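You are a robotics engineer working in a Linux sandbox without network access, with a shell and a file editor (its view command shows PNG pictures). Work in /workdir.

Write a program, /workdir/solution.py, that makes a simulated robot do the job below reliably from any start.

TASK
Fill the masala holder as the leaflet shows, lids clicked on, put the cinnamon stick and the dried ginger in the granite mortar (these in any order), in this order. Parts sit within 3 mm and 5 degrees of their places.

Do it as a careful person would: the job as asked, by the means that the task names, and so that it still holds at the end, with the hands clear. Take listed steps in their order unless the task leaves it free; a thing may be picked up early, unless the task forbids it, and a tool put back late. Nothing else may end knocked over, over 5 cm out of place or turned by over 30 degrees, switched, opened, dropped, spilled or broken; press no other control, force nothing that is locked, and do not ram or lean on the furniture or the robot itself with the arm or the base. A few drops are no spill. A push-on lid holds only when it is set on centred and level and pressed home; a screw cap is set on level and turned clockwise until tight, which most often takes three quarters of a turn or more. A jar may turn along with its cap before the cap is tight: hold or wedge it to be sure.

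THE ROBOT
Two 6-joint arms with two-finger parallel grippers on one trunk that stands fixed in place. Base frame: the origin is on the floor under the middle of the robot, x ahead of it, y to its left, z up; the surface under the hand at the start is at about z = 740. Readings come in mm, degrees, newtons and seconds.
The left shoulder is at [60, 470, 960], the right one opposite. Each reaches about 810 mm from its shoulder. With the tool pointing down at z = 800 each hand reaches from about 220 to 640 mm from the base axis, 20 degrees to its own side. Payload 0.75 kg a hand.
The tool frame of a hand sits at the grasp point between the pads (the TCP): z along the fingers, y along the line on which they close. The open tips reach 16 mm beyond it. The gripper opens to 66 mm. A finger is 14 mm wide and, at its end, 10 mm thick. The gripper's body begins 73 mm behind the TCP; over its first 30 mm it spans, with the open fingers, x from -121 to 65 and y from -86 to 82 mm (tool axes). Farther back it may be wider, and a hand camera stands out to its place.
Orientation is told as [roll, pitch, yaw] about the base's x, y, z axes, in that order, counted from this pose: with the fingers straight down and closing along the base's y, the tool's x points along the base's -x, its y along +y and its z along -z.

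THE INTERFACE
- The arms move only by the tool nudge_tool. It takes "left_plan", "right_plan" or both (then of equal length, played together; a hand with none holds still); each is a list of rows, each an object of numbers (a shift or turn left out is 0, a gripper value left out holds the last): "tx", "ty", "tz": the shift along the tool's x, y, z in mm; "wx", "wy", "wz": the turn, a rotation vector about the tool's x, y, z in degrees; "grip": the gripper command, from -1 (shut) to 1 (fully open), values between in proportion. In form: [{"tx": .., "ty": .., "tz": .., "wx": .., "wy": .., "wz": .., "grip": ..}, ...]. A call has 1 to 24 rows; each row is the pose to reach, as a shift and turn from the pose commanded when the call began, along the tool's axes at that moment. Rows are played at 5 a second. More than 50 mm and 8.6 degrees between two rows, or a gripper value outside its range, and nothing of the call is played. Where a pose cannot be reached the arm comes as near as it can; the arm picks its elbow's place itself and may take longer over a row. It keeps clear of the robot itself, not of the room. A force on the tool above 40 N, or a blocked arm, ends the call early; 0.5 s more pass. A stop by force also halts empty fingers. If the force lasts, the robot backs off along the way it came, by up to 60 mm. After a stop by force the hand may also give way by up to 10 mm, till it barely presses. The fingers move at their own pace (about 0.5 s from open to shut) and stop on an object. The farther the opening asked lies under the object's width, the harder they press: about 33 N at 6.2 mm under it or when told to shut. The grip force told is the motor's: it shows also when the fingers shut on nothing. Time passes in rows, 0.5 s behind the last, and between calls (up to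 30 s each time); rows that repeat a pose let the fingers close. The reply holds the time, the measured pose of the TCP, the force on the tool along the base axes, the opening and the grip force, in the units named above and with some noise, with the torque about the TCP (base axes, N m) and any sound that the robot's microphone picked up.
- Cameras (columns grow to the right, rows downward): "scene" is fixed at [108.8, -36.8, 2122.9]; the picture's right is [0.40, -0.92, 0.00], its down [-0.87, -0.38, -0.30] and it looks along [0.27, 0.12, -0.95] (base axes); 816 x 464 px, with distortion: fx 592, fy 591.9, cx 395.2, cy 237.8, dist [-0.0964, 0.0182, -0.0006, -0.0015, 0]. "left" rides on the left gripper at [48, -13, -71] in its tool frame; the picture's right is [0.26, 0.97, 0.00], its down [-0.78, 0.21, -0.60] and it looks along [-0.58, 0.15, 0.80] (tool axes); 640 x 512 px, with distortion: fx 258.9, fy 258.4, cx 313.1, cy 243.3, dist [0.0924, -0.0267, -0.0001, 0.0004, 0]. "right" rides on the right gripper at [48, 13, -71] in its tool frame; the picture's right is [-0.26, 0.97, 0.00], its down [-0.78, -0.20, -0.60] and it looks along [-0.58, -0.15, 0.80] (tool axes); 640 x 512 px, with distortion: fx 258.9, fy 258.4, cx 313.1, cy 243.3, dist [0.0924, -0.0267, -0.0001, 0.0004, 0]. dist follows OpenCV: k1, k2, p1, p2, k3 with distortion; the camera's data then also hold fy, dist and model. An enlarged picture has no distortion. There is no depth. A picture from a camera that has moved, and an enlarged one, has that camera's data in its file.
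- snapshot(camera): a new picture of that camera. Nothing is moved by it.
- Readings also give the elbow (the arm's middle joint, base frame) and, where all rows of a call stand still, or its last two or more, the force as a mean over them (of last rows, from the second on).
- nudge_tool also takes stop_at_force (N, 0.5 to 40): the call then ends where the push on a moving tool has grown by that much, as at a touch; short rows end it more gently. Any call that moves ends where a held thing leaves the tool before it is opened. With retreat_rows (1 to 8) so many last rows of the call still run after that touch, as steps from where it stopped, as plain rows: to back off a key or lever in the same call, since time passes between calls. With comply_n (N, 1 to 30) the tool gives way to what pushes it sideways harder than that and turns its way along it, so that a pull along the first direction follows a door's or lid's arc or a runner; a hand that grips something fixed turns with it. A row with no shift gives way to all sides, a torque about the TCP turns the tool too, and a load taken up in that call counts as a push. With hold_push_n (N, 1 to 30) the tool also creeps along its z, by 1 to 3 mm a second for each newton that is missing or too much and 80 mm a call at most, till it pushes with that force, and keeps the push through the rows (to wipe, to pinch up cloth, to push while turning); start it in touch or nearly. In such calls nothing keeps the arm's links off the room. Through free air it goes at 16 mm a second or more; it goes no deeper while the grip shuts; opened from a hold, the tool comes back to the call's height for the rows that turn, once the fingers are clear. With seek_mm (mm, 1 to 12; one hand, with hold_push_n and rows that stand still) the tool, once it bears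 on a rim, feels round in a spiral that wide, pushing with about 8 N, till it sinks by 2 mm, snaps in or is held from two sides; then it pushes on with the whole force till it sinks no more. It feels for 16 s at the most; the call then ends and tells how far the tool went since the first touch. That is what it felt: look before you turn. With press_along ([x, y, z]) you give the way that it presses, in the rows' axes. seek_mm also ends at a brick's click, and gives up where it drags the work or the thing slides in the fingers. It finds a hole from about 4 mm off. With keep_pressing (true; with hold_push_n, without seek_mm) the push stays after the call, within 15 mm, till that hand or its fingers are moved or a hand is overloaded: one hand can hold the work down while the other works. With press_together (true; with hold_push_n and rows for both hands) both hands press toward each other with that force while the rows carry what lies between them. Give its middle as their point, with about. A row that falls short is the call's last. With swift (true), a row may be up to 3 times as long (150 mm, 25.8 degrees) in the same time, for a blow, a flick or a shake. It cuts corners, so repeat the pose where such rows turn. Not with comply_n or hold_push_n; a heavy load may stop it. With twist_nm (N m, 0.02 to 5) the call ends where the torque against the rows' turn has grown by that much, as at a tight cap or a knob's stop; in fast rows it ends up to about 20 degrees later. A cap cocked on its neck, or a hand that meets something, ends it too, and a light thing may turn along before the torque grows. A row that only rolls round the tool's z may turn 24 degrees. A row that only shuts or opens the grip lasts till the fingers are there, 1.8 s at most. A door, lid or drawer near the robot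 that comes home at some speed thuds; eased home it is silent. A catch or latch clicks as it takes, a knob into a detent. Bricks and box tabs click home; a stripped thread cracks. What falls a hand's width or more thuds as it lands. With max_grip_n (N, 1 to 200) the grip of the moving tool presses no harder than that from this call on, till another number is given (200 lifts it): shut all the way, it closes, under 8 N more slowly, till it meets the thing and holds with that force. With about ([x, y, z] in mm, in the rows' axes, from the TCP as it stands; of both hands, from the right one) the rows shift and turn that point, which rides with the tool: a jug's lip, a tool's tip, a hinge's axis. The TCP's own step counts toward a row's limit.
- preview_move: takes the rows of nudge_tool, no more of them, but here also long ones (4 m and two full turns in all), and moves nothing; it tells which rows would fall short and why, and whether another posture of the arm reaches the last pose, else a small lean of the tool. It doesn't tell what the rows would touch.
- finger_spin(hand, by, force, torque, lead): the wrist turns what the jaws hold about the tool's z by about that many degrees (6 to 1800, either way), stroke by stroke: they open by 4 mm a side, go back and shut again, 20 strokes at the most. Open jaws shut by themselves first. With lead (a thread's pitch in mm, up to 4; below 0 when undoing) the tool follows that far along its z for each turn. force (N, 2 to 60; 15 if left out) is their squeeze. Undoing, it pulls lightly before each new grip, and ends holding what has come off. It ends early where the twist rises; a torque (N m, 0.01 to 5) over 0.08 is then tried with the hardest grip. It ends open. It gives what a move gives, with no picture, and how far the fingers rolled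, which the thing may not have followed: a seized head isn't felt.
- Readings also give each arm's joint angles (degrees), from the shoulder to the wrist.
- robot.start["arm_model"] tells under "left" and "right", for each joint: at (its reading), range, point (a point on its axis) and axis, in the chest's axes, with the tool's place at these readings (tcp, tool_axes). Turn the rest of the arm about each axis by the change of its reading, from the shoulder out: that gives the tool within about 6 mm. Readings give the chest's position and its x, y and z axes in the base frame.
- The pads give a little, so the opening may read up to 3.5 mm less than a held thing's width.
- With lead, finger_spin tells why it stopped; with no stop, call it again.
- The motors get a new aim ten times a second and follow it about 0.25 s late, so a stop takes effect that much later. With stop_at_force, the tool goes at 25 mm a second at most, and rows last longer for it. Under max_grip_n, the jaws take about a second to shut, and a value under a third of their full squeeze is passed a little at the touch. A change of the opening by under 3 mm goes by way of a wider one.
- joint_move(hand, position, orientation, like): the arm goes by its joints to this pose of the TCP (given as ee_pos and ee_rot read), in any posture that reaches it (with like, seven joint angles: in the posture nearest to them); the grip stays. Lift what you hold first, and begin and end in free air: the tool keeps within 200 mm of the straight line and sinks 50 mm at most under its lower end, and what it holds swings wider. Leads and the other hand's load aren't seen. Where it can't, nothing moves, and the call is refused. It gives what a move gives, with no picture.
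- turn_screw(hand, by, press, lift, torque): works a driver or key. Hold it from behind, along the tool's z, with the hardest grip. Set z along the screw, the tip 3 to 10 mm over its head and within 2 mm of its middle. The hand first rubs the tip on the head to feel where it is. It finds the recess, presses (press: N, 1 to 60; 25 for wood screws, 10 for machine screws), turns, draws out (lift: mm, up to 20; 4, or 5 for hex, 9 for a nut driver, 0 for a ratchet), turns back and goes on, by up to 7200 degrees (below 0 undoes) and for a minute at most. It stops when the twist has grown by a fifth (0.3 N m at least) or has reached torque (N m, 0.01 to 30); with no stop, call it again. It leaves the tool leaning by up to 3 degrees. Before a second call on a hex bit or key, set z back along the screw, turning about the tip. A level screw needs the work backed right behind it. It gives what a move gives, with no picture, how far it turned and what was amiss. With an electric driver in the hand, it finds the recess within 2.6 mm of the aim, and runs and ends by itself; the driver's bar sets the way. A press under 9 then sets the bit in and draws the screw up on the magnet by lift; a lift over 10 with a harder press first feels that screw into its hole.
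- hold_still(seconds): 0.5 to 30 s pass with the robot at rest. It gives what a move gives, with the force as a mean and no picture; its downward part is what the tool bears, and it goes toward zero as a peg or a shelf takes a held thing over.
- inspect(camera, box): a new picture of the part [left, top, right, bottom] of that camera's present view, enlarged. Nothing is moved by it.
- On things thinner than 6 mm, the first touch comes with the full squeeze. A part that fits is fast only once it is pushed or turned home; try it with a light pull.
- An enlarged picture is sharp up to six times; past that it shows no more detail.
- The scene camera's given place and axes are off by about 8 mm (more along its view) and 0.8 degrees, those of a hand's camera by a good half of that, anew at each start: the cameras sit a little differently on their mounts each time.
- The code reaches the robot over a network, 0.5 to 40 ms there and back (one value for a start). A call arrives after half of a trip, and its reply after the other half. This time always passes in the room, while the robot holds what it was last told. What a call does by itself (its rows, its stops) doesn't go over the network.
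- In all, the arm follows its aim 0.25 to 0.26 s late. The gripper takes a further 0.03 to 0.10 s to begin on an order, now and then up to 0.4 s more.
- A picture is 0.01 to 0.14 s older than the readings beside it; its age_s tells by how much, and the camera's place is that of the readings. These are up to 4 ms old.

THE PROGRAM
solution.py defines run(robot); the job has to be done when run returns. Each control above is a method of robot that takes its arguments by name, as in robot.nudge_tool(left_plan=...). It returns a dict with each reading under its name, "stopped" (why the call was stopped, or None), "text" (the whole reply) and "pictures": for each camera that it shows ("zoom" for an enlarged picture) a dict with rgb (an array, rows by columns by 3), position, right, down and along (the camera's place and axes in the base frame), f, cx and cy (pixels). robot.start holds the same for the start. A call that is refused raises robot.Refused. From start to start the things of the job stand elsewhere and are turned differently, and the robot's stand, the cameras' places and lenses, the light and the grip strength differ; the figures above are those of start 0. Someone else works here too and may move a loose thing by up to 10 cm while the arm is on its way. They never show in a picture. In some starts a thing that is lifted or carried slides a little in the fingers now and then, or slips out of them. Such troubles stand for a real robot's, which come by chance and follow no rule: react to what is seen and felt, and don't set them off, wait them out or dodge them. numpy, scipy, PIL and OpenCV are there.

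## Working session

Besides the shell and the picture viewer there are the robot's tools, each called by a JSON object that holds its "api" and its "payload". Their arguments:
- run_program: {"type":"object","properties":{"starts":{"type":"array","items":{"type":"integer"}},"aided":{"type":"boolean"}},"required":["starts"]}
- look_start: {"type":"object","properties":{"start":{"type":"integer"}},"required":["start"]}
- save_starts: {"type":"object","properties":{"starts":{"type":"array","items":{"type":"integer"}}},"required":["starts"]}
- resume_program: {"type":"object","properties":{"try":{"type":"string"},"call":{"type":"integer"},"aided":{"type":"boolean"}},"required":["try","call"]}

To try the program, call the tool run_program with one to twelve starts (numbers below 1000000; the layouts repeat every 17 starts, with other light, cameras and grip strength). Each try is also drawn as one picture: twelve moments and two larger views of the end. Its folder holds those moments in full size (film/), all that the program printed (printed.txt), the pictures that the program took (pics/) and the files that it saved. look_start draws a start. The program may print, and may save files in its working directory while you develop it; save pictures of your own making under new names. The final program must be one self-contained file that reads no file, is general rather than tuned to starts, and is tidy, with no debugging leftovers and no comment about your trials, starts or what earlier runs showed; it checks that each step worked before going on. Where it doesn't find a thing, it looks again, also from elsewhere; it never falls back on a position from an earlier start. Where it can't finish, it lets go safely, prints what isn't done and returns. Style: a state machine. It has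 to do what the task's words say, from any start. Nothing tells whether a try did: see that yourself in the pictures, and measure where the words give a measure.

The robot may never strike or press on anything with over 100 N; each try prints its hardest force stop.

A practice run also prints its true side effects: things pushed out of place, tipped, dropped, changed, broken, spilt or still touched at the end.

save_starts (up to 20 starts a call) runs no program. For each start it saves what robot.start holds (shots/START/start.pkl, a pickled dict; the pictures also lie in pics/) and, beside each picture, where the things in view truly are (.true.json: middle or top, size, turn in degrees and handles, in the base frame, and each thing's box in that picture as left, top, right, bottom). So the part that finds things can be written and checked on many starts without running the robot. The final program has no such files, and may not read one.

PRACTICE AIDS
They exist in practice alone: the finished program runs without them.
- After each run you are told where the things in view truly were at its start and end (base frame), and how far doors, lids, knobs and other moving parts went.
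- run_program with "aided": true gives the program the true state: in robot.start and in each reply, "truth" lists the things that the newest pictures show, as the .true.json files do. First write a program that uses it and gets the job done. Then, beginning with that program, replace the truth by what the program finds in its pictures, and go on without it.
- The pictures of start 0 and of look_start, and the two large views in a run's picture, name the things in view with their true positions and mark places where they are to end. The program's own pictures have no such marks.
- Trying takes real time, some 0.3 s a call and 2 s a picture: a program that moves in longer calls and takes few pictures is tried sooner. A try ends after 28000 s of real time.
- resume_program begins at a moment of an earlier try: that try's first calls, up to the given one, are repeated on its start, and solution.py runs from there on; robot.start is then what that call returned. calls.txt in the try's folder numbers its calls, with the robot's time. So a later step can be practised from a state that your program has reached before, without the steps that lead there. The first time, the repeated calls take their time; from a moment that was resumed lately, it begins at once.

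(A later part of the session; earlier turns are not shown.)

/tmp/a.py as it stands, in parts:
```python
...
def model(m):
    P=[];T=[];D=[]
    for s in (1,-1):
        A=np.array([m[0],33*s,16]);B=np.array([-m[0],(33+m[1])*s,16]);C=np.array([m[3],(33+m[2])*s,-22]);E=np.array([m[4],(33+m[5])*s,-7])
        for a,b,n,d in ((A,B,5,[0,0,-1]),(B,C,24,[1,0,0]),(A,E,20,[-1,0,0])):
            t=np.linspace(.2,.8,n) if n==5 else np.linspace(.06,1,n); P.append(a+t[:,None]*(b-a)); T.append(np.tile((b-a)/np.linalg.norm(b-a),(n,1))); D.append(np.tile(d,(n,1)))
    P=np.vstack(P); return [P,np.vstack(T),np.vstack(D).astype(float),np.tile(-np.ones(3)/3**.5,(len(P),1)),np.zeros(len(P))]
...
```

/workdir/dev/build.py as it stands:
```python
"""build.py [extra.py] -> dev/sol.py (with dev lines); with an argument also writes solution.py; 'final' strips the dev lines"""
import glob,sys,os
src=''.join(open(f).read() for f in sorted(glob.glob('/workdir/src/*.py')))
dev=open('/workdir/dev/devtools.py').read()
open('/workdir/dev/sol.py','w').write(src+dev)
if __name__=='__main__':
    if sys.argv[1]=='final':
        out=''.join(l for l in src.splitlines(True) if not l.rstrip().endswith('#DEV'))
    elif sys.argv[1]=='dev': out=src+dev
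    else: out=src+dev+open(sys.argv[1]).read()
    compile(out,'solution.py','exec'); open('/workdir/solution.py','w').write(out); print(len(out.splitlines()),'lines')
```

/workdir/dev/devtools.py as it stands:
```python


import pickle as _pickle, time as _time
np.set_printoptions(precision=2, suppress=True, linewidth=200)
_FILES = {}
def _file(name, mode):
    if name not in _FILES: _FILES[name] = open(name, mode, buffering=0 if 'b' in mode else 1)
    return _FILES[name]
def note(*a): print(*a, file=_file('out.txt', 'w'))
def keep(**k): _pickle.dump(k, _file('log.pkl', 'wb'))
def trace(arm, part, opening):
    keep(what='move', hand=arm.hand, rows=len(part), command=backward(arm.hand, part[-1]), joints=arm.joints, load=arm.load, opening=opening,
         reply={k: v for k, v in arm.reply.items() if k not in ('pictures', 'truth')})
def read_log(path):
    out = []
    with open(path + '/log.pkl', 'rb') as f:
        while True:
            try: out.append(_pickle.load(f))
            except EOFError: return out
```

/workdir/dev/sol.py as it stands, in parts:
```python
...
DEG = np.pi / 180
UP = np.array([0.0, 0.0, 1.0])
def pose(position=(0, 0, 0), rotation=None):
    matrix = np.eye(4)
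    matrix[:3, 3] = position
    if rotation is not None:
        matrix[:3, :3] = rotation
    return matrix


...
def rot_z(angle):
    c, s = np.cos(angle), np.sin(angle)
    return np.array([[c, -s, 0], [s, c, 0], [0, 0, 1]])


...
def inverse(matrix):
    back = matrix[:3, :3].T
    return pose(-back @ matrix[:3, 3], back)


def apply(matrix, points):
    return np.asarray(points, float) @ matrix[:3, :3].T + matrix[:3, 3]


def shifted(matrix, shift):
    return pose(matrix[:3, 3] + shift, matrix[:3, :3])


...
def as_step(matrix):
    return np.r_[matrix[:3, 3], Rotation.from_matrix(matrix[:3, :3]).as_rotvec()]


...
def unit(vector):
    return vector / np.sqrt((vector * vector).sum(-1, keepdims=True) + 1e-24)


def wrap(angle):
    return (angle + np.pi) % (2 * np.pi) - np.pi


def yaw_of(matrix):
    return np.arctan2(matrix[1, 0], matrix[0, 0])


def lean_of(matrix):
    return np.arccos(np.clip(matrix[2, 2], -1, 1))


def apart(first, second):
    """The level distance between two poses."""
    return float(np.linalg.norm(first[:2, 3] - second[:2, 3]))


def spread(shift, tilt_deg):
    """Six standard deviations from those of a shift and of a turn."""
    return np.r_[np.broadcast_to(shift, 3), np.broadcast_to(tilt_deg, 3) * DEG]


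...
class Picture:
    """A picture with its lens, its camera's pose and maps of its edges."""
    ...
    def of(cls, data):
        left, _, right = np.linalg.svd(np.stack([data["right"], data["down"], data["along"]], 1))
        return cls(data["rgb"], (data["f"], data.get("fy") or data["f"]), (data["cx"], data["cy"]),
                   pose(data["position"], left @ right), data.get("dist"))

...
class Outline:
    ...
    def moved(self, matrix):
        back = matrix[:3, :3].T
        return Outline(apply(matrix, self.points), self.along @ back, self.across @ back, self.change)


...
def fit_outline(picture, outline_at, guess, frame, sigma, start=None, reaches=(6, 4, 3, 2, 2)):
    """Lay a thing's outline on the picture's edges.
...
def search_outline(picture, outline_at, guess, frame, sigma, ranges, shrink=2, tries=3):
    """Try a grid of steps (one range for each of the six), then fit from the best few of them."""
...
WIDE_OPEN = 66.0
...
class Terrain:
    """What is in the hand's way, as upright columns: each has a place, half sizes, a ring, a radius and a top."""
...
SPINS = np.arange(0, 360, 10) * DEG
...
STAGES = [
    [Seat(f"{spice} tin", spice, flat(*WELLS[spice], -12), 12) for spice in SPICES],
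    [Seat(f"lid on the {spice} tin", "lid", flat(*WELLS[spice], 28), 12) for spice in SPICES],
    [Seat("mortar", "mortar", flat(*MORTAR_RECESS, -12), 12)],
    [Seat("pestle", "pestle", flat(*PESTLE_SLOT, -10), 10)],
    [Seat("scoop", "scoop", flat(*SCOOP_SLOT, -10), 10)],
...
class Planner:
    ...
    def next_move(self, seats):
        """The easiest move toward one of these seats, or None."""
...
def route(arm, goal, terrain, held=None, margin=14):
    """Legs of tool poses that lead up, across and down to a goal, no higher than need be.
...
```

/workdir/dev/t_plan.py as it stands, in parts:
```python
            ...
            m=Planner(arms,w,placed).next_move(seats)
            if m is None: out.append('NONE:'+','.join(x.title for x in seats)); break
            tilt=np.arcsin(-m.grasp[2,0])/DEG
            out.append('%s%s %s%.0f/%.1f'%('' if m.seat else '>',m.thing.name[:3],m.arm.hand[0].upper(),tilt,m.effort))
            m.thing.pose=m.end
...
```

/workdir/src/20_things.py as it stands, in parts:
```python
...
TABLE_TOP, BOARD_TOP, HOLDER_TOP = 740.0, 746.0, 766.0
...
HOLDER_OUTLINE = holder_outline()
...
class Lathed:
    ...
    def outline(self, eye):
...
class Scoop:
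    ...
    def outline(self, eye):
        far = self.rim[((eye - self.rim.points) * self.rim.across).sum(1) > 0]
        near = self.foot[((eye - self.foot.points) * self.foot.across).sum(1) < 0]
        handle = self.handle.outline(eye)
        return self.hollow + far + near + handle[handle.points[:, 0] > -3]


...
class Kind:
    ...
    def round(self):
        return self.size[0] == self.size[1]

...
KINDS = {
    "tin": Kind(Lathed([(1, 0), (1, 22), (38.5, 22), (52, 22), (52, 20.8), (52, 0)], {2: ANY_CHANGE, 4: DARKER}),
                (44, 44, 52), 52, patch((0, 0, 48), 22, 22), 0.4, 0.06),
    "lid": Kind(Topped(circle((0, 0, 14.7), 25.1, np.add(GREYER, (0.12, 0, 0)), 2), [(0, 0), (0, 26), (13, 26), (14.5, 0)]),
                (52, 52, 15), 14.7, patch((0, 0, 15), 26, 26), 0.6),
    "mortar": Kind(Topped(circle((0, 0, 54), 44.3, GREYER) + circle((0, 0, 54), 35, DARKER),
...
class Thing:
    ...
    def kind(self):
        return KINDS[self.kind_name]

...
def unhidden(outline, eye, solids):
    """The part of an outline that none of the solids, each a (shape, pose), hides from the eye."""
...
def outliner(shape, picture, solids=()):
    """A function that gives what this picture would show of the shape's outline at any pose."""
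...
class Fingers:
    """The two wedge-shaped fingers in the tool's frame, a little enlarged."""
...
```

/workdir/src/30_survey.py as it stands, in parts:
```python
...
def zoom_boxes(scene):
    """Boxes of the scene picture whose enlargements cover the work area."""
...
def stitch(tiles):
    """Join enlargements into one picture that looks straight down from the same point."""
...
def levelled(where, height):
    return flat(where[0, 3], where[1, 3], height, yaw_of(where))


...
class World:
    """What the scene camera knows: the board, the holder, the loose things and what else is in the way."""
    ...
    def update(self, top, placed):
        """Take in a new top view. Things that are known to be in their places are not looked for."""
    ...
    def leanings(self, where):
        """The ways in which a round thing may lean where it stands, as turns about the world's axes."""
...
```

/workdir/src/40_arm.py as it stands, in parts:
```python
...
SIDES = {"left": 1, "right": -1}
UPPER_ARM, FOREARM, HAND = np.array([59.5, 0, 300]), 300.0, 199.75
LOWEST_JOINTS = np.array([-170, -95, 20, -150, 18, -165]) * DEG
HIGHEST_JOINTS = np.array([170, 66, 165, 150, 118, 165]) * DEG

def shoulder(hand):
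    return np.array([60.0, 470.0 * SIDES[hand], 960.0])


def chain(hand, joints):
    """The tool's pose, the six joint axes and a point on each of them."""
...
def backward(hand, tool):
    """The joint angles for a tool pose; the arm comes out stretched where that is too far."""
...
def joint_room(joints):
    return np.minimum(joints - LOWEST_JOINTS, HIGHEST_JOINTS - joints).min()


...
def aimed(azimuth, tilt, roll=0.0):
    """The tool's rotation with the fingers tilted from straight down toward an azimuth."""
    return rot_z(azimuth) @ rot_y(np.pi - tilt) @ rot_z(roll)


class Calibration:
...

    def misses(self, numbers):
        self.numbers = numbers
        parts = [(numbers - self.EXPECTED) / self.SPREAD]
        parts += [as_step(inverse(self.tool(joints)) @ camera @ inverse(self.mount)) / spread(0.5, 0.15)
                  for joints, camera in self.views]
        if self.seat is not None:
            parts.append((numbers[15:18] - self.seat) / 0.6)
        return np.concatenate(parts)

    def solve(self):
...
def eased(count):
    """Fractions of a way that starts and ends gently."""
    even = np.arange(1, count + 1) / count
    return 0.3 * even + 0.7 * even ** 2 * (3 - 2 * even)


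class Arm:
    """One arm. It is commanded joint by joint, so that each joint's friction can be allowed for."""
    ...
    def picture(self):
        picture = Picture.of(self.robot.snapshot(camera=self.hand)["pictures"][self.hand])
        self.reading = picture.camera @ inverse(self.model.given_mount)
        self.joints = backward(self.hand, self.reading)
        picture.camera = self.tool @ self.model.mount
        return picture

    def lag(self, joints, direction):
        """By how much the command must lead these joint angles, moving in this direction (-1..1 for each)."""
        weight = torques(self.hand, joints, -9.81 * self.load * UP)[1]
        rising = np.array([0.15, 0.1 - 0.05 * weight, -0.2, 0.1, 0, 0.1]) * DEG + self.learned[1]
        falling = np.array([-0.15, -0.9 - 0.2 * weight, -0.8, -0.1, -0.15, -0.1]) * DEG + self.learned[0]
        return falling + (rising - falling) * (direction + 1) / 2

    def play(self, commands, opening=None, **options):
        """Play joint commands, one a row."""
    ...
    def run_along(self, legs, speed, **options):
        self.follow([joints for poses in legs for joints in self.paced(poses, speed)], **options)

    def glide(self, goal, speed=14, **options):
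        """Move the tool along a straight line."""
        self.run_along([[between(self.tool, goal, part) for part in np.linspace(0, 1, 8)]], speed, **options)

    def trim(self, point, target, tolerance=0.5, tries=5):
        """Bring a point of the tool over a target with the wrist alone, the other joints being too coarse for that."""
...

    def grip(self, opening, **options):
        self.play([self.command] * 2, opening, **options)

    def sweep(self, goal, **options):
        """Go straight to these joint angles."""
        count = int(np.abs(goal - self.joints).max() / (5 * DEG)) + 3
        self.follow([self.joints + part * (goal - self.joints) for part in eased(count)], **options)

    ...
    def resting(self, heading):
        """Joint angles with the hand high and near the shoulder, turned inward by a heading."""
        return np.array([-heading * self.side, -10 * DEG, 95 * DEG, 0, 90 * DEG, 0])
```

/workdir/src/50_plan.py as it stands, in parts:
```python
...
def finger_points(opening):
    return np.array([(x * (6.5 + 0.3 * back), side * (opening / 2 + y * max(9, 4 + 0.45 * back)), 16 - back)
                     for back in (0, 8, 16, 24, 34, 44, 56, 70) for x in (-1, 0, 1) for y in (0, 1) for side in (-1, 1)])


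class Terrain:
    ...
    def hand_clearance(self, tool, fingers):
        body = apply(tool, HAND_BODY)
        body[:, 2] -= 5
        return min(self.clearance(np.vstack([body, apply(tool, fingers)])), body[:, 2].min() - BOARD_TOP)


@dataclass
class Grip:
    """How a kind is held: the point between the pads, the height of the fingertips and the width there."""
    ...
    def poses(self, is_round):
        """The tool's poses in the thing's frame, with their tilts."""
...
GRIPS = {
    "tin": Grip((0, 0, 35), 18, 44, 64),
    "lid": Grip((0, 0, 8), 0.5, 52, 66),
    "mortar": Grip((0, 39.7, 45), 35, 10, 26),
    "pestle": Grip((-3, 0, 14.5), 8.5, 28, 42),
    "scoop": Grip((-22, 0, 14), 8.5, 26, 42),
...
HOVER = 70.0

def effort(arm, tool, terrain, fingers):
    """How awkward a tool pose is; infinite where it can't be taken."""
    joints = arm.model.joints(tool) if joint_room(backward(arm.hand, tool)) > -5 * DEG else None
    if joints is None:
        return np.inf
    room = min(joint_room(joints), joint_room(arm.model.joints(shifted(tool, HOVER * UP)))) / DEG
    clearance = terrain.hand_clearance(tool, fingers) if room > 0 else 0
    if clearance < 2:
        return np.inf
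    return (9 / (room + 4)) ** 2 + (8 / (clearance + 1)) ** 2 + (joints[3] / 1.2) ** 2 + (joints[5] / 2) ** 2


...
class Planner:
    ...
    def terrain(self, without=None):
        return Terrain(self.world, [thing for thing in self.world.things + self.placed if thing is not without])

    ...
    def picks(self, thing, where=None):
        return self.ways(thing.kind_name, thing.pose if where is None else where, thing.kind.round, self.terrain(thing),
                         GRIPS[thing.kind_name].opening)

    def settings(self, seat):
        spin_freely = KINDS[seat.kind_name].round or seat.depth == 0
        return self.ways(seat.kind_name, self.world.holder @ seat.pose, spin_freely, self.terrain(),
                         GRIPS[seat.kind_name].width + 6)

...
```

View /tmp/m.png

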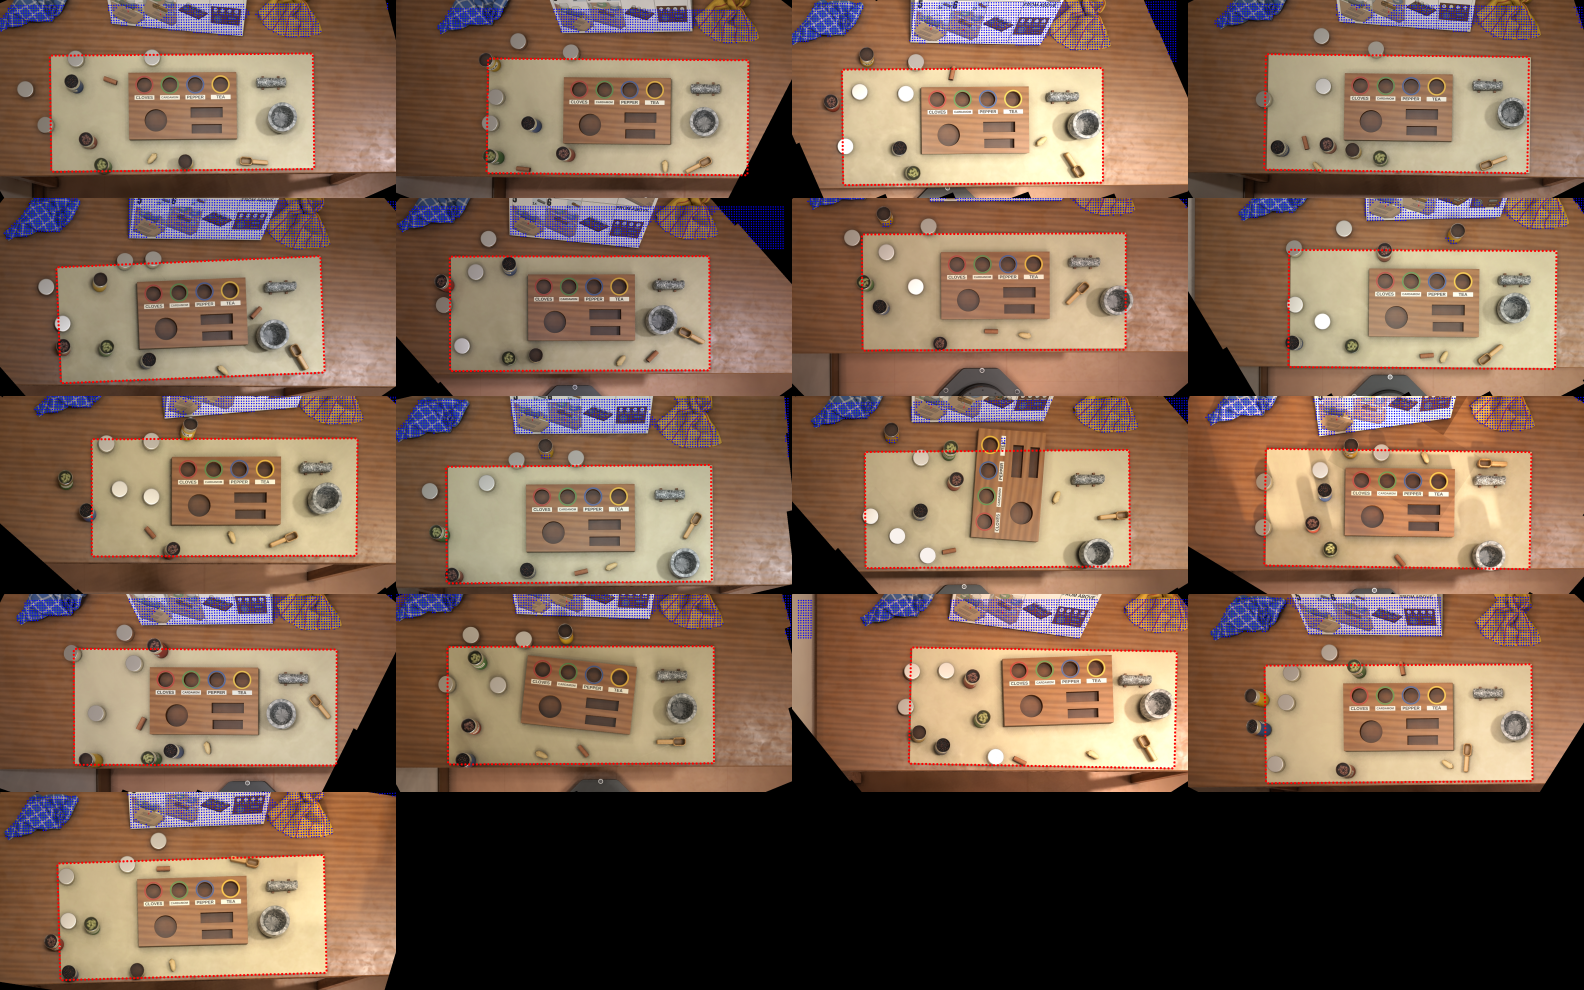

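```bash
cd /workdir && python - <<'EOF'
p='/workdir/src/50_plan.py'; s=open(p).read()
i=s.index('def effort('); j=s.index('@dataclass\nclass Seat')
s=s[:i]+'''def strain(arm, tool):
    """How awkward a tool pose, and the hover above it, are for the arm; infinite where it can't take them."""
    joints = arm.model.rough_joints(tool)
    room = joint_room(joints)
    if room > 0:
        room = min(room, joint_room(arm.model.rough_joints(shifted(tool, HOVER * UP))))
    return (9 / (room / DEG + 3)) ** 2 + (joints[3] / 1.2) ** 2 + (joints[5] / 2) ** 2 if room > 0 else np.inf


def easiest(arm, kind_name, where, spins, terrain, opening):
    """For each way to hold a thing at this pose: the least effort, and the thing's pose turned to suit it."""
    fingers, results = finger_points(opening), []
    turned = [where @ pose(rotation=rot_z(spin)) for spin in spins]
    bearing = unit(where[:3, 3] - shoulder(arm.hand))
    for grasp, _ in GRIPS[kind_name].poses(KINDS[kind_name].round):
        best = (np.inf, where)
        facing = [each for each in turned if (each @ grasp)[:2, 0] @ bearing[:2] < 0.8]
        for cost, each in sorted(((strain(arm, each @ grasp), each) for each in facing), key=lambda each: each[0]):
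            if cost >= best[0]:
                break
            clearance = terrain.hand_clearance(each @ grasp, fingers)
            cost += (8 / (clearance + 1)) ** 2 if clearance > 2 else np.inf
            best = (cost, each) if cost < best[0] else best
        results.append(best)
    return results


'''+s[j:]
open(p,'w').write(s)
p='/workdir/src/40_arm.py'; s=open(p).read()
s=s.replace('''    def misses(self''','''    def rough_joints(self, tool):
        return backward(self.hand, shifted(tool, -self.numbers[12:15])) - self.numbers[:6]

    def misses(self''')
s=s.replace("[-170, -95, 20, -150, 18, -165]","[-170, -95, 17, -150, 15, -165]").replace("[170, 66, 165, 150, 118, 165]","[170, 68.5, 170, 150, 122, 165]")
open(p,'w').write(s)
p='/workdir/dev/t_plan.py'; s=open(p).read()
s=s.replace("if m is None: out.append('NONE:'+','.join(x.title for x in seats)); break","""if m is None:
                P=Planner(arms,w,placed)
                out.append('NONE:'+','.join(x.title+' %.1f'%min(y[1] for y in P.settings(x)) for x in seats)+str([(t.pose[:3,3].round(),min(y[1] for y in P.picks(t))) for t in w.things if t.name in [x.name for x in seats]])); break""")
open(p,'w').write(s)
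EOF
(./py dev/t_plan.py 0 1 2 3 4 5 6 7 8 > /tmp/o1.txt &  ./py dev/t_plan.py 9 10 11 12 13 14 15 16 > /tmp/o2.txt; wait); cat /tmp/o1.txt /tmp/o2.txt
```

```text
0 5s clo L0/1.0 | tea R23/2.0 | car L15/2.4 | pep L30/4.6 | lid L7/1.4 | lid L15/1.9 | lid L23/4.1 | NONE:lid on the tea tin 1.2[(array([652., 164., 746.]), inf)] | mor R45/7.1 | pes R15/4.4 | sco R7/2.9 | gin L0/1.3 | cin L0/2.1
1 9s clo L15/1.8 | car L30/5.9 | >tea L7/0.7 | tea R7/1.0 | >pep L0/0.3 | pep R23/2.0 | lid L15/2.0 | lid L30/4.6 | >lid L30/4.1 | lid R7/1.6 | NONE:lid on the pepper tin 1.2[(array([683., 122., 744.]), inf)] | mor R15/1.7 | pes R0/3.3 | sco R-7/2.7 | cin L0/1.8 | >gin R0/0.6 | gin L0/1.9
2 8s clo L0/0.7 | car L0/1.2 | pep L15/2.4 | tea L30/5.8 | lid L0/1.2 | lid L0/1.7 | lid L15/2.4 | lid L30/3.7 | mor R38/4.9 | pes R7/3.4 | sco R-7/3.6 | >gin R0/1.3 | gin L0/1.4 | NONE:cinnamon in the mortar 1.1[(array([598., 137., 746.]), inf)]
3 5s clo L7/1.2 | car L23/2.9 | tea R38/6.6 | >pep L0/0.4 | pep R30/4.0 | lid L7/1.6 | lid L23/2.6 | lid L38/5.3 | NONE:lid on the tea tin 1.2[(array([680.,  97., 744.]), inf)] | mor R30/4.0 | pes R7/3.6 | sco R0/2.6 | cin L0/1.4 | gin L0/1.8
4 9s clo L0/0.7 | car L7/1.3 | pep L23/3.2 | >tea L0/0.3 | tea R15/1.5 | lid L0/1.2 | lid L7/1.8 | lid L23/2.5 | lid L38/7.7 | mor R38/4.8 | pes R7/3.7 | sco R0/2.4 | gin L0/2.4 | >cin R-7/1.9 | cin L0/1.3
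5 11s clo L7/0.9 | car L15/2.3 | pep L23/4.0 | >tea L0/0.4 | tea R23/2.1 | lid L7/1.4 | lid L15/2.2 | lid L30/3.5 | >lid L0/0.5 | lid R23/2.6 | mor R45/7.2 | pes R15/4.4 | sco R7/3.0 | gin L7/2.2 | >cin R0/1.0 | cin L0/1.4
6 13s clo L15/2.7 | car L38/6.4 | >tea L45/8.3 | tea R23/2.8 | >pep L0/0.2 | pep R45/9.6 | lid L23/2.3 | lid L30/3.7 | lid L45/13.3 | >lid L45/10.0 | lid R30/3.5 | mor R45/6.0 | pes R23/5.2 | sco R7/3.1 | cin L0/2.2 | >gin R7/0.9 | gin L0/1.8
7 6s car R30/3.5 | tea R38/6.7 | clo L45/6.8 | >pep L0/0.4 | pep R15/1.2 | lid L23/2.4 | lid L38/6.0 | >lid L0/0.5 | lid R7/1.5 | >lid L45/12.9 | lid R15/2.0 | mor R7/0.7 | pes R0/3.1 | sco R-7/2.6 | cin R7/2.6 | gin R7/3.0
8 10s clo L23/2.7 | >pep L0/0.4 | pep R23/1.8 | car L45/9.2 | NONE:tea tin 0.5[(array([690.,  74., 744.]), inf)] | lid L23/2.4 | lid L38/4.8 | >lid L0/0.5 | lid R15/1.1 | >lid L0/0.5 | lid R23/2.4 | mor R15/1.4 | pes R0/3.3 | sco R0/2.9 | cin L0/2.4 | >gin R0/0.7 | gin L7/2.4
9 6s car L7/1.0 | clo L0/1.1 | pep L15/2.6 | tea L30/5.4 | lid L0/1.2 | lid L7/1.4 | lid L23/2.4 | lid L38/7.8 | mor R38/5.2 | pes R7/3.4 | sco R7/2.5 | cin L0/1.4 | gin L0/1.7
10 7s clo L7/1.1 | car L30/3.6 | pep L30/5.5 | NONE:tea tin inf[(array([718., 349., 740.]), np.float64(0.5718471733238122))] | lid L0/1.4 | lid L15/2.2 | lid L30/4.8 | NONE:lid on the tea tin inf[(array([336., 241., 746.]), np.float64(0.24196823211302992))] | mor R0/0.5 | NONE:pestle inf[(array([ 568., -270.,  746.]), np.float64(1.307524744848477))] | sco R-30/8.5 | gin R0/2.2 | >cin L0/0.8 | cin R0/1.9
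11 10s clo L7/1.5 | car L23/3.6 | >tea L30/3.6 | tea R7/1.4 | >pep L0/0.4 | pep R23/2.6 | lid L7/1.8 | lid L23/2.6 | lid L38/6.4 | NONE:lid on the tea tin 1.1[(array([650.,  60., 746.]), inf)] | mor R30/3.6 | pes R7/3.4 | sco R30/11.2 | cin L0/1.9 | NONE:ginger in the mortar 1.2[(array([635., -79., 746.]), inf)]
12 6s pep R30/2.8 | car L23/3.2 | clo L30/3.4 | >tea L0/0.4 | tea R15/1.3 | lid L7/1.8 | lid L23/2.5 | lid L38/5.8 | >lid L15/1.5 | lid R7/1.9 | mor R30/3.3 | pes R7/3.4 | sco R0/2.0 | gin L0/2.0 | cin L7/3.0
13 8s clo L7/1.2 | car L15/1.6 | pep L30/5.7 | NONE:tea tin 0.7[(array([694., 120., 740.]), inf)] | lid L7/1.5 | lid L15/2.0 | lid L30/3.4 | lid L38/8.9 | >mor R0/0.2 | mor L45/7.5 | pes R23/4.7 | sco R-15/4.4 | gin L0/1.7 | cin L0/1.8
14 12s car R30/2.7 | >pep L0/0.5 | pep R23/1.7 | >clo L15/1.1 | clo R38/5.7 | >tea L0/0.3 | tea R23/1.7 | lid R7/1.5 | >lid L7/0.5 | lid R23/2.4 | >lid L0/0.2 | lid R23/2.5 | >lid L7/1.0 | lid R30/3.6 | mor R0/0.4 | pes R0/3.3 | sco R-7/2.8 | cin R0/1.6 | gin R0/1.7
15 8s clo L7/1.1 | car L23/6.1 | >tea L0/0.5 | tea R0/0.8 | >pep L0/0.5 | pep R7/1.2 | lid L7/1.5 | lid L23/2.5 | lid L38/5.3 | >lid L0/0.8 | lid R0/1.5 | mor R7/1.0 | pes R0/3.0 | sco R0/2.4 | gin R-15/5.4 | NONE:cinnamon in the mortar 1.1[(array([599., -41., 746.]), inf)]
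16 9s clo L0/0.8 | car L7/1.2 | pep L15/3.6 | >tea L0/0.6 | tea R15/1.4 | lid L0/1.3 | lid L0/1.6 | lid L15/2.4 | lid L38/5.0 | mor R38/4.8 | pes R7/3.4 | >sco R-22/3.7 | sco R7/2.2 | gin L0/1.5 | >cin L-22/9.2 | cin L0/1.6
```

```bash
cd /workdir && cat > /tmp/d.py <<'EOF'
import sys; sys.argv=sys.argv[:1]
exec(open('/workdir/dev/t_plan.py').read())
for s,xy in ((0,(652,164)),(1,(683,122)),(3,(680,97)),(8,(690,74)),(11,(650,60)),(13,(694,120)),(2,(598,137)),(11,(635,-79)),(15,(599,-41))):
    w=W[s]; t=min(w.things,key=lambda t:np.linalg.norm(t.pose[:2,3]-xy)); print(s,t.name,t.pose[:3,3].round(),'yaw',round(yaw_of(t.pose)/DEG),'lean',round(lean_of(t.pose)/DEG),'holder',w.holder[:2,3].round())
    placed=[Thing(x.name,w.holder@x.pose) for x in STAGES[0]]
    for pl,name in (([],'empty'),(placed,'tins')):
      ter=Terrain(w,[x for x in w.things if x is not t and (x.kind_name!='tin' or not pl)]+pl); f=finger_points(GRIPS[t.kind_name].opening)
      for a in arms:
        o=[]
        for g,tilt in GRIPS[t.kind_name].poses(t.kind.round):
            c=[(ter.hand_clearance(T,f),joint_room(a.model.rough_joints(T))/DEG,strain(a,T)) for sp in (SPINS if t.kind.round else [0]) for T in [t.pose@pose(rotation=rot_z(sp))@g] if joint_room(a.model.rough_joints(T))>0]
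            if c: o.append('%.0f: %.0f/%.0f/%.1f'%(tilt/DEG,*max(c)))
        if o: print('    ',name,a.hand,o)
EOF
./py /tmp/d.py
```

```text
0 lid [652. 164. 746.] yaw 0 lean 0 holder [497.  68.]
     empty left ['22: 15/1/4.1', '30: 19/5/1.4', '38: 8/5/1.9', '45: 0/10/1.6', '52: -4/4/3.3']
     tins left ['22: -0/0/7.8', '30: -8/8/0.7', '38: -11/3/3.3', '45: -9/4/2.7', '52: -12/8/3.0']
1 lid [683. 122. 744.] yaw 0 lean 7 holder [496. -30.]
     empty left ['45: 7/1/5.9', '52: 4/2/4.0']
     tins left ['45: -8/1/5.9', '52: -3/3/2.6']
3 lid [680.  97. 744.] yaw 0 lean 8 holder [496.  24.]
     empty left ['52: 0/2/3.9']
     tins left ['52: -6/0/7.0']
8 tea [690.  74. 744.] yaw 0 lean 11 holder [507. -44.]
11 lid [650.  60. 746.] yaw 0 lean 0 holder [493.   4.]
     empty left ['45: 0/3/2.4', '52: -4/3/3.5']
     tins left ['45: -19/1/4.9', '52: -17/3/3.5']
13 tea [694. 120. 740.] yaw 0 lean 0 holder [507.  79.]
     empty left ['52: 0/1/5.1']
     tins left ['52: -7/1/5.1']
2 cinnamon [598. 137. 746.] yaw 167 lean 0 holder [446.  69.]
     empty left ['-30: 10/15/1.9', '-22: 15/12/2.2', '-15: 18/6/2.9', '15: 18/6/1.1', '22: 15/12/0.5', '30: 12/15/0.4', '38: 8/8/1.2', '45: 0/3/3.8', '52: -3/6/4.8']
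     tins left ['-30: -10/15/1.9', '-22: 2/12/2.2', '-15: 8/6/2.9', '15: -4/6/1.1', '22: -13/12/0.5', '30: -16/15/0.4', '38: -17/8/1.2', '45: -18/3/3.8', '52: -15/6/4.8']
11 ginger [635. -79. 746.] yaw -160 lean 0 holder [493.   4.]
     empty right ['38: 6/5/1.5', '45: 0/6/1.6', '52: -3/0/10.7']
     tins right ['38: -18/5/1.5', '45: -21/6/1.6', '52: -21/0/10.7']
15 cinnamon [599. -41. 746.] yaw 11 lean 0 holder [445. -31.]
     empty right ['38: 9/3/2.5', '45: 0/6/1.9', '52: -3/6/2.7']
     tins right ['38: -16/3/2.5', '45: -16/6/1.9', '52: -19/6/2.7']
```

```bash
cd /workdir
cat > src/45_sight.py <<'EOF'


# ---------------------------------------------------------------- what a hand's camera sees


class Sight:
    """One picture from a hand's camera, in which the holder and the things can be located."""

    def __init__(self, arm, things, held=None):
        self.picture = arm.picture()
        self.tool, self.opening = arm.tool, arm.opening
        self.things = [thing for thing in things if apart(thing.pose, self.tool) < 260]
        self.held = held
        keep(what='sight', picture=(self.picture.focal, self.picture.centre, self.picture.camera, self.picture.distortion), tool=self.tool, opening=self.opening, hand=arm.hand, joints=arm.joints, things=[(t.name, t.pose.copy()) for t in self.things], held=held and (held.name, held.pose.copy()), number=snap_count())  #DEV

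    def solids(self, without=None):
        solids = [(thing.kind.shape, thing.pose) for thing in self.things if thing is not without]
        if self.held is not None and self.held is not without:
            solids.append((self.held.kind.shape, self.tool @ self.held.pose))
        return solids + [(Fingers(self.opening), self.tool)]

    def holder(self, guess, sigma, reach=0, swing=0):
        """Fit the holder; with a reach (mm) and a swing (degrees) it is first searched for that widely."""
        eye = self.picture.camera[:3, 3]
        near = HOLDER_OUTLINE.moved(guess)
        near = near[np.linalg.norm(near.points - eye, axis=1) < 6 * (eye[2] - HOLDER_TOP)]
        visible = unhidden(near, eye, self.solids()).moved(inverse(guess))
        frame = pose(guess[:3, 3])
        if not reach:
            return fit_outline(self.picture, visible.moved, guess, frame, sigma)
        shifts = np.arange(-reach, reach + 1, 3 + reach // 30)
        ranges = [shifts, shifts, np.linspace(-0.4, 0.4, 1 + 2 * (reach // 15)) * reach * (reach >= 15), [0], [0],
                  np.arange(-swing, swing + 0.1, 2) * DEG]
        return search_outline(self.picture, visible.moved, guess, frame, sigma, ranges, 4, 4)

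    def thing(self, thing, guess, sigma, reach=0):
        """Fit a thing that lies about; with a reach (mm) it is first searched for that widely."""
        outline_at = outliner(thing.kind.shape, self.picture, self.solids(thing))
        frame = pose(apply(guess, UP * thing.kind.pivot))
        if not reach:
            return fit_outline(self.picture, outline_at, guess, frame, sigma)
        shifts = np.arange(-reach, reach + 0.1, 1.5)
        turns = [np.arange(-1, 2) * min(each, 7 * DEG) if each > 2 * DEG else [0] for each in sigma[3:]]
        return search_outline(self.picture, outline_at, guess, frame, sigma, [shifts, shifts, [0], *turns], 3)

    def in_hand(self, point, sigma, reach=0):
        """Fit the held thing, which can slide between the pads and turn about the held point; in the tool's frame."""
        outline_at = outliner(self.held.kind.shape, self.picture, self.solids(self.held)[-1:])
        frame, guess = self.tool @ pose(apply(self.held.pose, point)), self.tool @ self.held.pose
        if reach:
            shifts = np.arange(-reach, reach + 0.1, 1.5)
            ranges = [shifts, [0], shifts, [0], np.arange(-2, 3) * 4 * DEG, [0]]
            fit = search_outline(self.picture, outline_at, guess, frame, sigma, ranges, 4)
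        else:
            fit = fit_outline(self.picture, outline_at, guess, frame, sigma)
        fit.pose = inverse(self.tool) @ fit.pose
        return fit

    def fingers(self):
        """Fit the fingers; how far they seem shifted tells where the camera sits."""
        shifts = np.arange(-15, 15.1, 1.5)
        return search_outline(self.picture, Fingers(self.opening).outline().moved, self.tool, self.tool, spread(8, 0.2),
                              [shifts, shifts, shifts, [0], [0], [0]], 3, 4)


def viewpoints(arm, terrain):
    """Tool poses from which the hand's camera sees the holder; each differs most from those before it."""
    holder, poses = terrain.world.holder[:3, 3], []
    toward = unit((holder - shoulder(arm.hand)) * [1, 1, 0])
    bearing = np.arctan2(toward[1], toward[0])
    for azimuth, tilt, roll, distance in itertools.product((-40, 0, 40), (-5, 10, 25), (-75, -35, 0, 35, 75), (210, 290)):
        camera = pose(rotation=aimed(bearing + azimuth * DEG, tilt * DEG, roll * DEG)) @ arm.model.mount
        camera[:3, 3] = holder - 35 * toward - distance * camera[:3, 2]
        tool = camera @ inverse(arm.model.mount)
        if camera[2, 2] < -0.55 and strain(arm, tool) < 2.5 and terrain.hand_clearance(tool, finger_points(WIDE_OPEN)) > 45:
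            poses.append(tool)
    poses.sort(key=lambda tool: strain(arm, tool))
    joints = np.array([arm.model.rough_joints(tool) for tool in poses])
    gaps = np.full(len(poses), np.inf)
    for _ in poses:
        index = gaps.argmax()
        yield poses[index]
        gaps = np.minimum(gaps, np.linalg.norm((joints - joints[index]) * [2, 1.5, 1, 1, 1, 0.7], axis=1))
EOF
cat > src/60_job.py <<'EOF'


# ---------------------------------------------------------------- the job


class Setback(Exception):
    """A step did not work out; the job looks afresh and goes on from what it sees."""


class GiveUp(Exception):
    """The job can't be finished."""


class Job:
    """The state machine: each state is a method that returns the next one."""

    def __init__(self, robot):
        self.robot = robot
        self.arms = [Arm(robot, hand) for hand in SIDES]
        self.world = World()
        self.boxes = zoom_boxes(Picture.of(robot.start["pictures"]["scene"]))
        self.done = {}
        self.move = self.held = self.away = None
        self.setbacks = 0

    def run(self):
        state = self.wake
        while state:
            note('%6.1f' % max(arm.reply['time_s'] for arm in self.arms), state.__name__)  #DEV
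            try:
                state = state()
            except (Setback, Stopped, self.robot.Refused) as trouble:
                note('SETBACK', repr(trouble))  #DEV
                self.setbacks += 1
                state = self.recover if self.setbacks < 6 else None
        for seat in itertools.chain(*STAGES):
            if seat.title not in self.done:
                print("Not done:", seat.title)

    # What is known

    @property
    def placed(self):
        return [Thing(name, self.world.holder @ where) for name, where in self.done.values() if name not in LOOSE_SPICES]

    def terrain(self, without=None):
        return Terrain(self.world, [thing for thing in self.world.things + self.placed if thing is not without])

    def sight(self, arm):
        return Sight(arm, self.world.things + self.placed, self.held)

    def open_seats(self):
        for stage in STAGES:
            seats = [seat for seat in stage if seat.title not in self.done]
            if seats:
                return seats
        return []

    # Ways of the arms

    def travel(self, arm, goal, **options):
        if self.away is not None and self.away is not arm:
            self.park()
        self.away = arm
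        arm.run_along(route(arm, goal, self.terrain(), self.held), 36 if self.held is None else 24, **options)

    def park(self):
        arm = self.away
        if arm is not None:
            self.travel(arm, arm.model.tool(arm.resting(90 * DEG)))
            self.away = None

    # States

    def wake(self):
        for arm in self.arms:
            arm.wake()
            arm.sweep(arm.resting(40 * DEG), opening=WIDE_OPEN)
            arm.sweep(arm.resting(90 * DEG))
        return self.survey

    def survey(self):
        self.park()
        tiles = [Picture.of(self.robot.inspect(camera="scene", box=box)["pictures"]["zoom"]) for box in self.boxes]
        snap_count(len(tiles))  #DEV
        if not self.world.update(stitch(tiles), self.placed):
            raise Setback("the holder is not in sight")
        note('   ', [(t.name, t.pose[:3, 3].round().tolist(), round(lean_of(t.pose) / DEG)) for t in self.world.things])  #DEV
        return self.choose if all(arm.model.views for arm in self.arms) else self.calibrate

    def calibrate(self):
        for arm in self.arms:
            model = arm.model
            for goal in itertools.islice(viewpoints(arm, self.terrain()), 10):
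                self.travel(arm, goal)
                sight = self.sight(arm)
                seen = sight.fingers()  #DEV
                if not model.views:
                    fit = sight.holder(self.world.holder, spread(25, 5), 50, 6)
                else:
                    fit = sight.holder(self.world.holder, spread(15, 3), 21, 2)
                fit = sight.holder(fit.pose, spread(15, 3))
                if fit.support > 0.5 and fit.count > 100:
                    model.views.append((arm.joints, self.world.holder @ inverse(fit.pose) @ sight.picture.camera))
                    worst = model.solve()
                    note('    view', arm.hand, (arm.joints / DEG).round(), 'off', as_step(inverse(self.world.holder) @ fit.pose) / spread(1, 1), 'support %.2f %d worst %.1f' % (fit.support, fit.count, worst), 'fingers %.2f' % seen.support, (inverse(seen.pose) @ sight.picture.camera - model.given_mount)[:3, 3])  #DEV
                if len(model.views) == 7:
                    break
            note('    offsets', model.numbers[:6] / DEG, 'flex', model.numbers[6:12] / DEG, 'base', model.numbers[12:15], 'mount', model.numbers[15:18], model.numbers[18:] / DEG)  #DEV
            keep(what='calibration', hand=arm.hand, numbers=model.numbers, views=model.views, mount=model.given_mount)  #DEV
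        return self.choose

    def choose(self):
        seats = self.open_seats()
        if not seats:
            self.park()
            return None
        self.move = Planner(self.arms, self.world, self.placed).next_move(seats)
        if self.move is None:
            note('    NO MOVE', [seat.title for seat in seats])  #DEV
            for seat in seats: self.done[seat.title] = ('ginger', np.eye(4))  #DEV
            return self.choose  #DEV
            raise Setback("no move")
        note('   ', self.move.thing.name, self.move.arm.hand, 'to', self.move.seat and self.move.seat.title, 'tilt %.0f effort %.1f' % (np.arcsin(-self.move.grasp[2, 0]) / DEG, self.move.effort))  #DEV
        return self.approach

    def approach(self):
        move = self.move
        arm, thing = move.arm, move.thing
        goal = move.start @ move.grasp
        self.travel(arm, shifted(goal, UP * max(BOARD_TOP + 88 - goal[2, 3], 45)), opening=GRIPS[thing.kind_name].opening)
        sight = self.sight(arm)
        leaning = thing.kind.round and len(self.world.leanings(move.start)) > 1
        sigma = spread((5, 5, 2 if leaning else 0.8), (6, 6, 0.01) if leaning else (0.3, 0.3, 0.01 if thing.kind.round else 4))
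        fit = sight.thing(thing, move.start, sigma, 9)
        note('    found', fit.pose[:3, 3] - move.start[:3, 3], 'lean %.1f (%.1f) yaw %.1f support %.2f %d' % (lean_of(fit.pose) / DEG, lean_of(move.start) / DEG, wrap(yaw_of(fit.pose) - yaw_of(move.start)) / DEG, fit.support, fit.count))  #DEV
        if fit.support < 0.7 * thing.kind.least_support:
            raise Setback(f"the {thing.name} is not where it was")
        thing.pose = move.start = fit.pose
        return self.grasp

    def grasp(self):
        move = self.move
        arm, thing, grip = move.arm, move.thing, GRIPS[move.thing.kind_name]
        goal = move.start @ move.grasp
        pad = np.array([0, 0, 8.0])
        for rise in (thing.kind.size[2] - grip.tips + 6, 0):
            arm.glide(shifted(goal, UP * rise), free=rise > 0)
            arm.trim(pad, apply(goal, pad), 1.2 if rise else 1.5, 3)
        note('    at', (inverse(goal) @ arm.tool)[:3, 3], 'dz %.1f' % (arm.tool[2, 3] - goal[2, 3]))  #DEV
        where = inverse(arm.tool) @ thing.pose
        arm.grip(0)
        note('    width', arm.opening, arm.reply[arm.hand + '_finger_force'])  #DEV
        if not -5 < arm.opening - grip.width < 4:
            raise Setback(f"the {thing.name} is not between the fingers")
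        self.point = apply(inverse(move.grasp), np.zeros(3)) * 0 + [grip.point[0], move.grasp[1, 3], grip.point[2]]
        where[1, 3] -= apply(where, self.point)[1]
        self.held, arm.load = Thing(thing.name, where), thing.kind.mass
        self.world.things.remove(thing)
        return self.carry

    def carry(self):
        move = self.move
        rise = 18 + (move.seat.depth if move.seat else 0)
        self.travel(move.arm, shifted(move.end, UP * rise) @ inverse(self.held.pose))
        return self.aim

    def aim(self):
        move = self.move
        arm, seat = move.arm, move.seat
        sight = self.sight(arm)
        fit = sight.in_hand(self.point, spread((3, 0.4, 3), (1, 5, 1)), 6)
        note('    in hand', as_step(inverse(self.held.pose) @ fit.pose) / spread(1, 1), 'support %.2f %d' % (fit.support, fit.count), 'width', arm.opening)  #DEV
        if fit.support > 0.7 * self.held.kind.least_support:
            self.held.pose = fit.pose
        if seat is None:
            return self.set_down
        fit = sight.holder(self.world.holder, spread((6, 6, 1), (0.25, 0.25, 2)), 9, 2)
        note('    holder', as_step(inverse(self.world.holder) @ fit.pose) / spread(1, 1), 'support %.2f %d' % (fit.support, fit.count))  #DEV
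        if fit.support < 0.4 or fit.count < 30:
            raise Setback("the holder is not where it was")
        move.end = fit.pose @ inverse(self.world.holder) @ move.end
        self.world.holder = levelled(fit.pose, HOLDER_TOP)
        if seat.name == "lid":
            tin = min((thing for thing in sight.things if thing.kind_name == "tin"), key=lambda thing: apart(thing.pose, move.end))
            below = shifted(move.end, -UP * 40)
            fit = sight.thing(tin, below, spread((1.5, 1.5, 1), (0.3, 0.3, 0.01)))
            note('    tin', fit.pose[:3, 3] - below[:3, 3], 'support %.2f %d' % (fit.support, fit.count))  #DEV
            if fit.support > 0.3:
                move.end = shifted(move.end, (fit.pose[:3, 3] - below[:3, 3]) * [1, 1, 0])
        return self.insert if seat.depth else self.set_down

    def height_over(self):
        return (self.move.arm.tool @ self.held.pose)[2, 3] - self.move.end[2, 3]

    def set_down(self):
        move = self.move
        move.arm.glide(shifted(move.end, -UP * (move.seat is None)) @ inverse(self.held.pose), 8, free=False)
        return self.release

    def insert(self):
        move = self.move
        arm, depth = move.arm, move.seat.depth
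        foot, target = self.held.pose[:3, 3], move.end[:3, 3]

        def miss(): return (apply(arm.tool, foot) - target).round(1), round(lean_of(arm.tool @ self.held.pose) / DEG, 1), arm.reply[arm.hand + '_wrist_force']  #DEV

        def lower(height, **options):
            arm.glide(shifted(move.end, UP * height) @ inverse(self.held.pose), 6, **options)

        lower(depth + 5)
        note('    above', *miss())  #DEV
        arm.trim(foot, target)
        note('    trimmed', *miss())  #DEV
        arm.sink(self.height_over() - depth + 6)
        note('    entered', *miss())  #DEV
        for offset in SEARCH:
            if self.height_over() < depth - 3:
                break
            arm.trim(foot, target + offset, 0.4, 2)
            note('    search', offset, *miss())  #DEV
        else:
            raise Setback("it doesn't go in")
        lower(-2, free=False)
        note('    down', *miss())  #DEV
        if move.seat.name == "lid":
            for _ in range(8):  #DEV
                arm.play([arm.command + np.array([0, 0.6, 0.1, 0, 0, 0]) * DEG])  #DEV
                arm.trim(foot, target, 1, 1)  #DEV
                note('    press', *miss(), ((arm.command - arm.joints) / DEG).round(1), [l for l in arm.reply['text'].splitlines() if 'sound' in l or 'click' in l], [k for k in arm.reply if 'sound' in k or 'hear' in k])  #DEV
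            pass
        return self.release

    def release(self):
        move = self.move
        arm = move.arm
        thing = Thing(self.held.name, arm.tool @ self.held.pose)
        arm.load, self.held = 0.0, None
        arm.play([arm.joints + arm.lag(arm.joints, 0)] * 2)
        arm.grip(min(arm.opening + 10, WIDE_OPEN))
        self.world.things.append(thing)
        arm.glide(shifted(arm.tool, UP * 45), free=False)
        return self.check

    def check(self):
        move, thing = self.move, self.world.things[-1]
        sight = self.sight(move.arm)
        holder = sight.holder(self.world.holder, spread((6, 6, 1), (0.25, 0.25, 2)), 9, 2)
        fit = sight.thing(thing, thing.pose, spread((3, 3, 3), (3, 3, 0.01 if thing.kind.round else 3)), 3)
        local = inverse(holder.pose) @ fit.pose
        if move.seat is None:
            thing.pose = fit.pose
            return self.choose
        note('    check', local[:3, 3] - move.seat.pose[:3, 3], 'lean %.1f yaw %.1f' % (lean_of(local) / DEG, yaw_of(local) / DEG), 'support %.2f %d holder %.2f %d' % (fit.support, fit.count, holder.support, holder.count), as_step(inverse(self.world.holder) @ holder.pose) / spread(1, 1))  #DEV
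        if holder.support > 0.4:
            self.world.holder = levelled(holder.pose, HOLDER_TOP)
        self.world.things.pop()
        self.done[move.seat.title] = (thing.name, move.seat.pose)
        return self.choose

    def recover(self):
        arm = self.away
        if arm is not None:
            if self.held is not None:
                arm.play([arm.joints + arm.lag(arm.joints, 0)] * 2)
            arm.load, self.held = 0.0, None
            arm.grip(min(arm.opening + 10, WIDE_OPEN))
            arm.glide(shifted(arm.tool, UP * 50), free=False)
        return self.survey


LOOSE_SPICES = ("cinnamon", "ginger")
SEARCH = [np.zeros(3)] * 2 + [radius * rot_z(angle)[:, 0] for radius in (1.3, 2.6) for angle in np.arange(6) * np.pi / 3]


def run(robot):
    Job(robot).run()
EOF
python - <<'EOF'
p='/workdir/src/40_arm.py'; s=open(p).read()
s=s.replace('''    def grip(self''','''    def sink(self, depth):
        """Go down by a few mm from where the tool is, keeping whatever the wrist has been trimmed by."""
        lower = self.model.joints(shifted(self.tool, -UP * depth), self.load)
        change, command = lower - self.joints, self.command
        command[1] = (self.joints + self.lag(self.joints, 1 if change[1] > -0.1 * DEG else -1))[1]
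        self.play([command + part * change for part in eased(2 + int(depth / 4))])

    def grip(self''')
open(p,'w').write(s)
open('/workdir/dev/devtools.py','a').write('''_COUNT = [0]
def snap_count(n=1):
    _COUNT[0] += n; return _COUNT[0]
''')
EOF
python dev/build.py dev
```

```text
1687 lines
```

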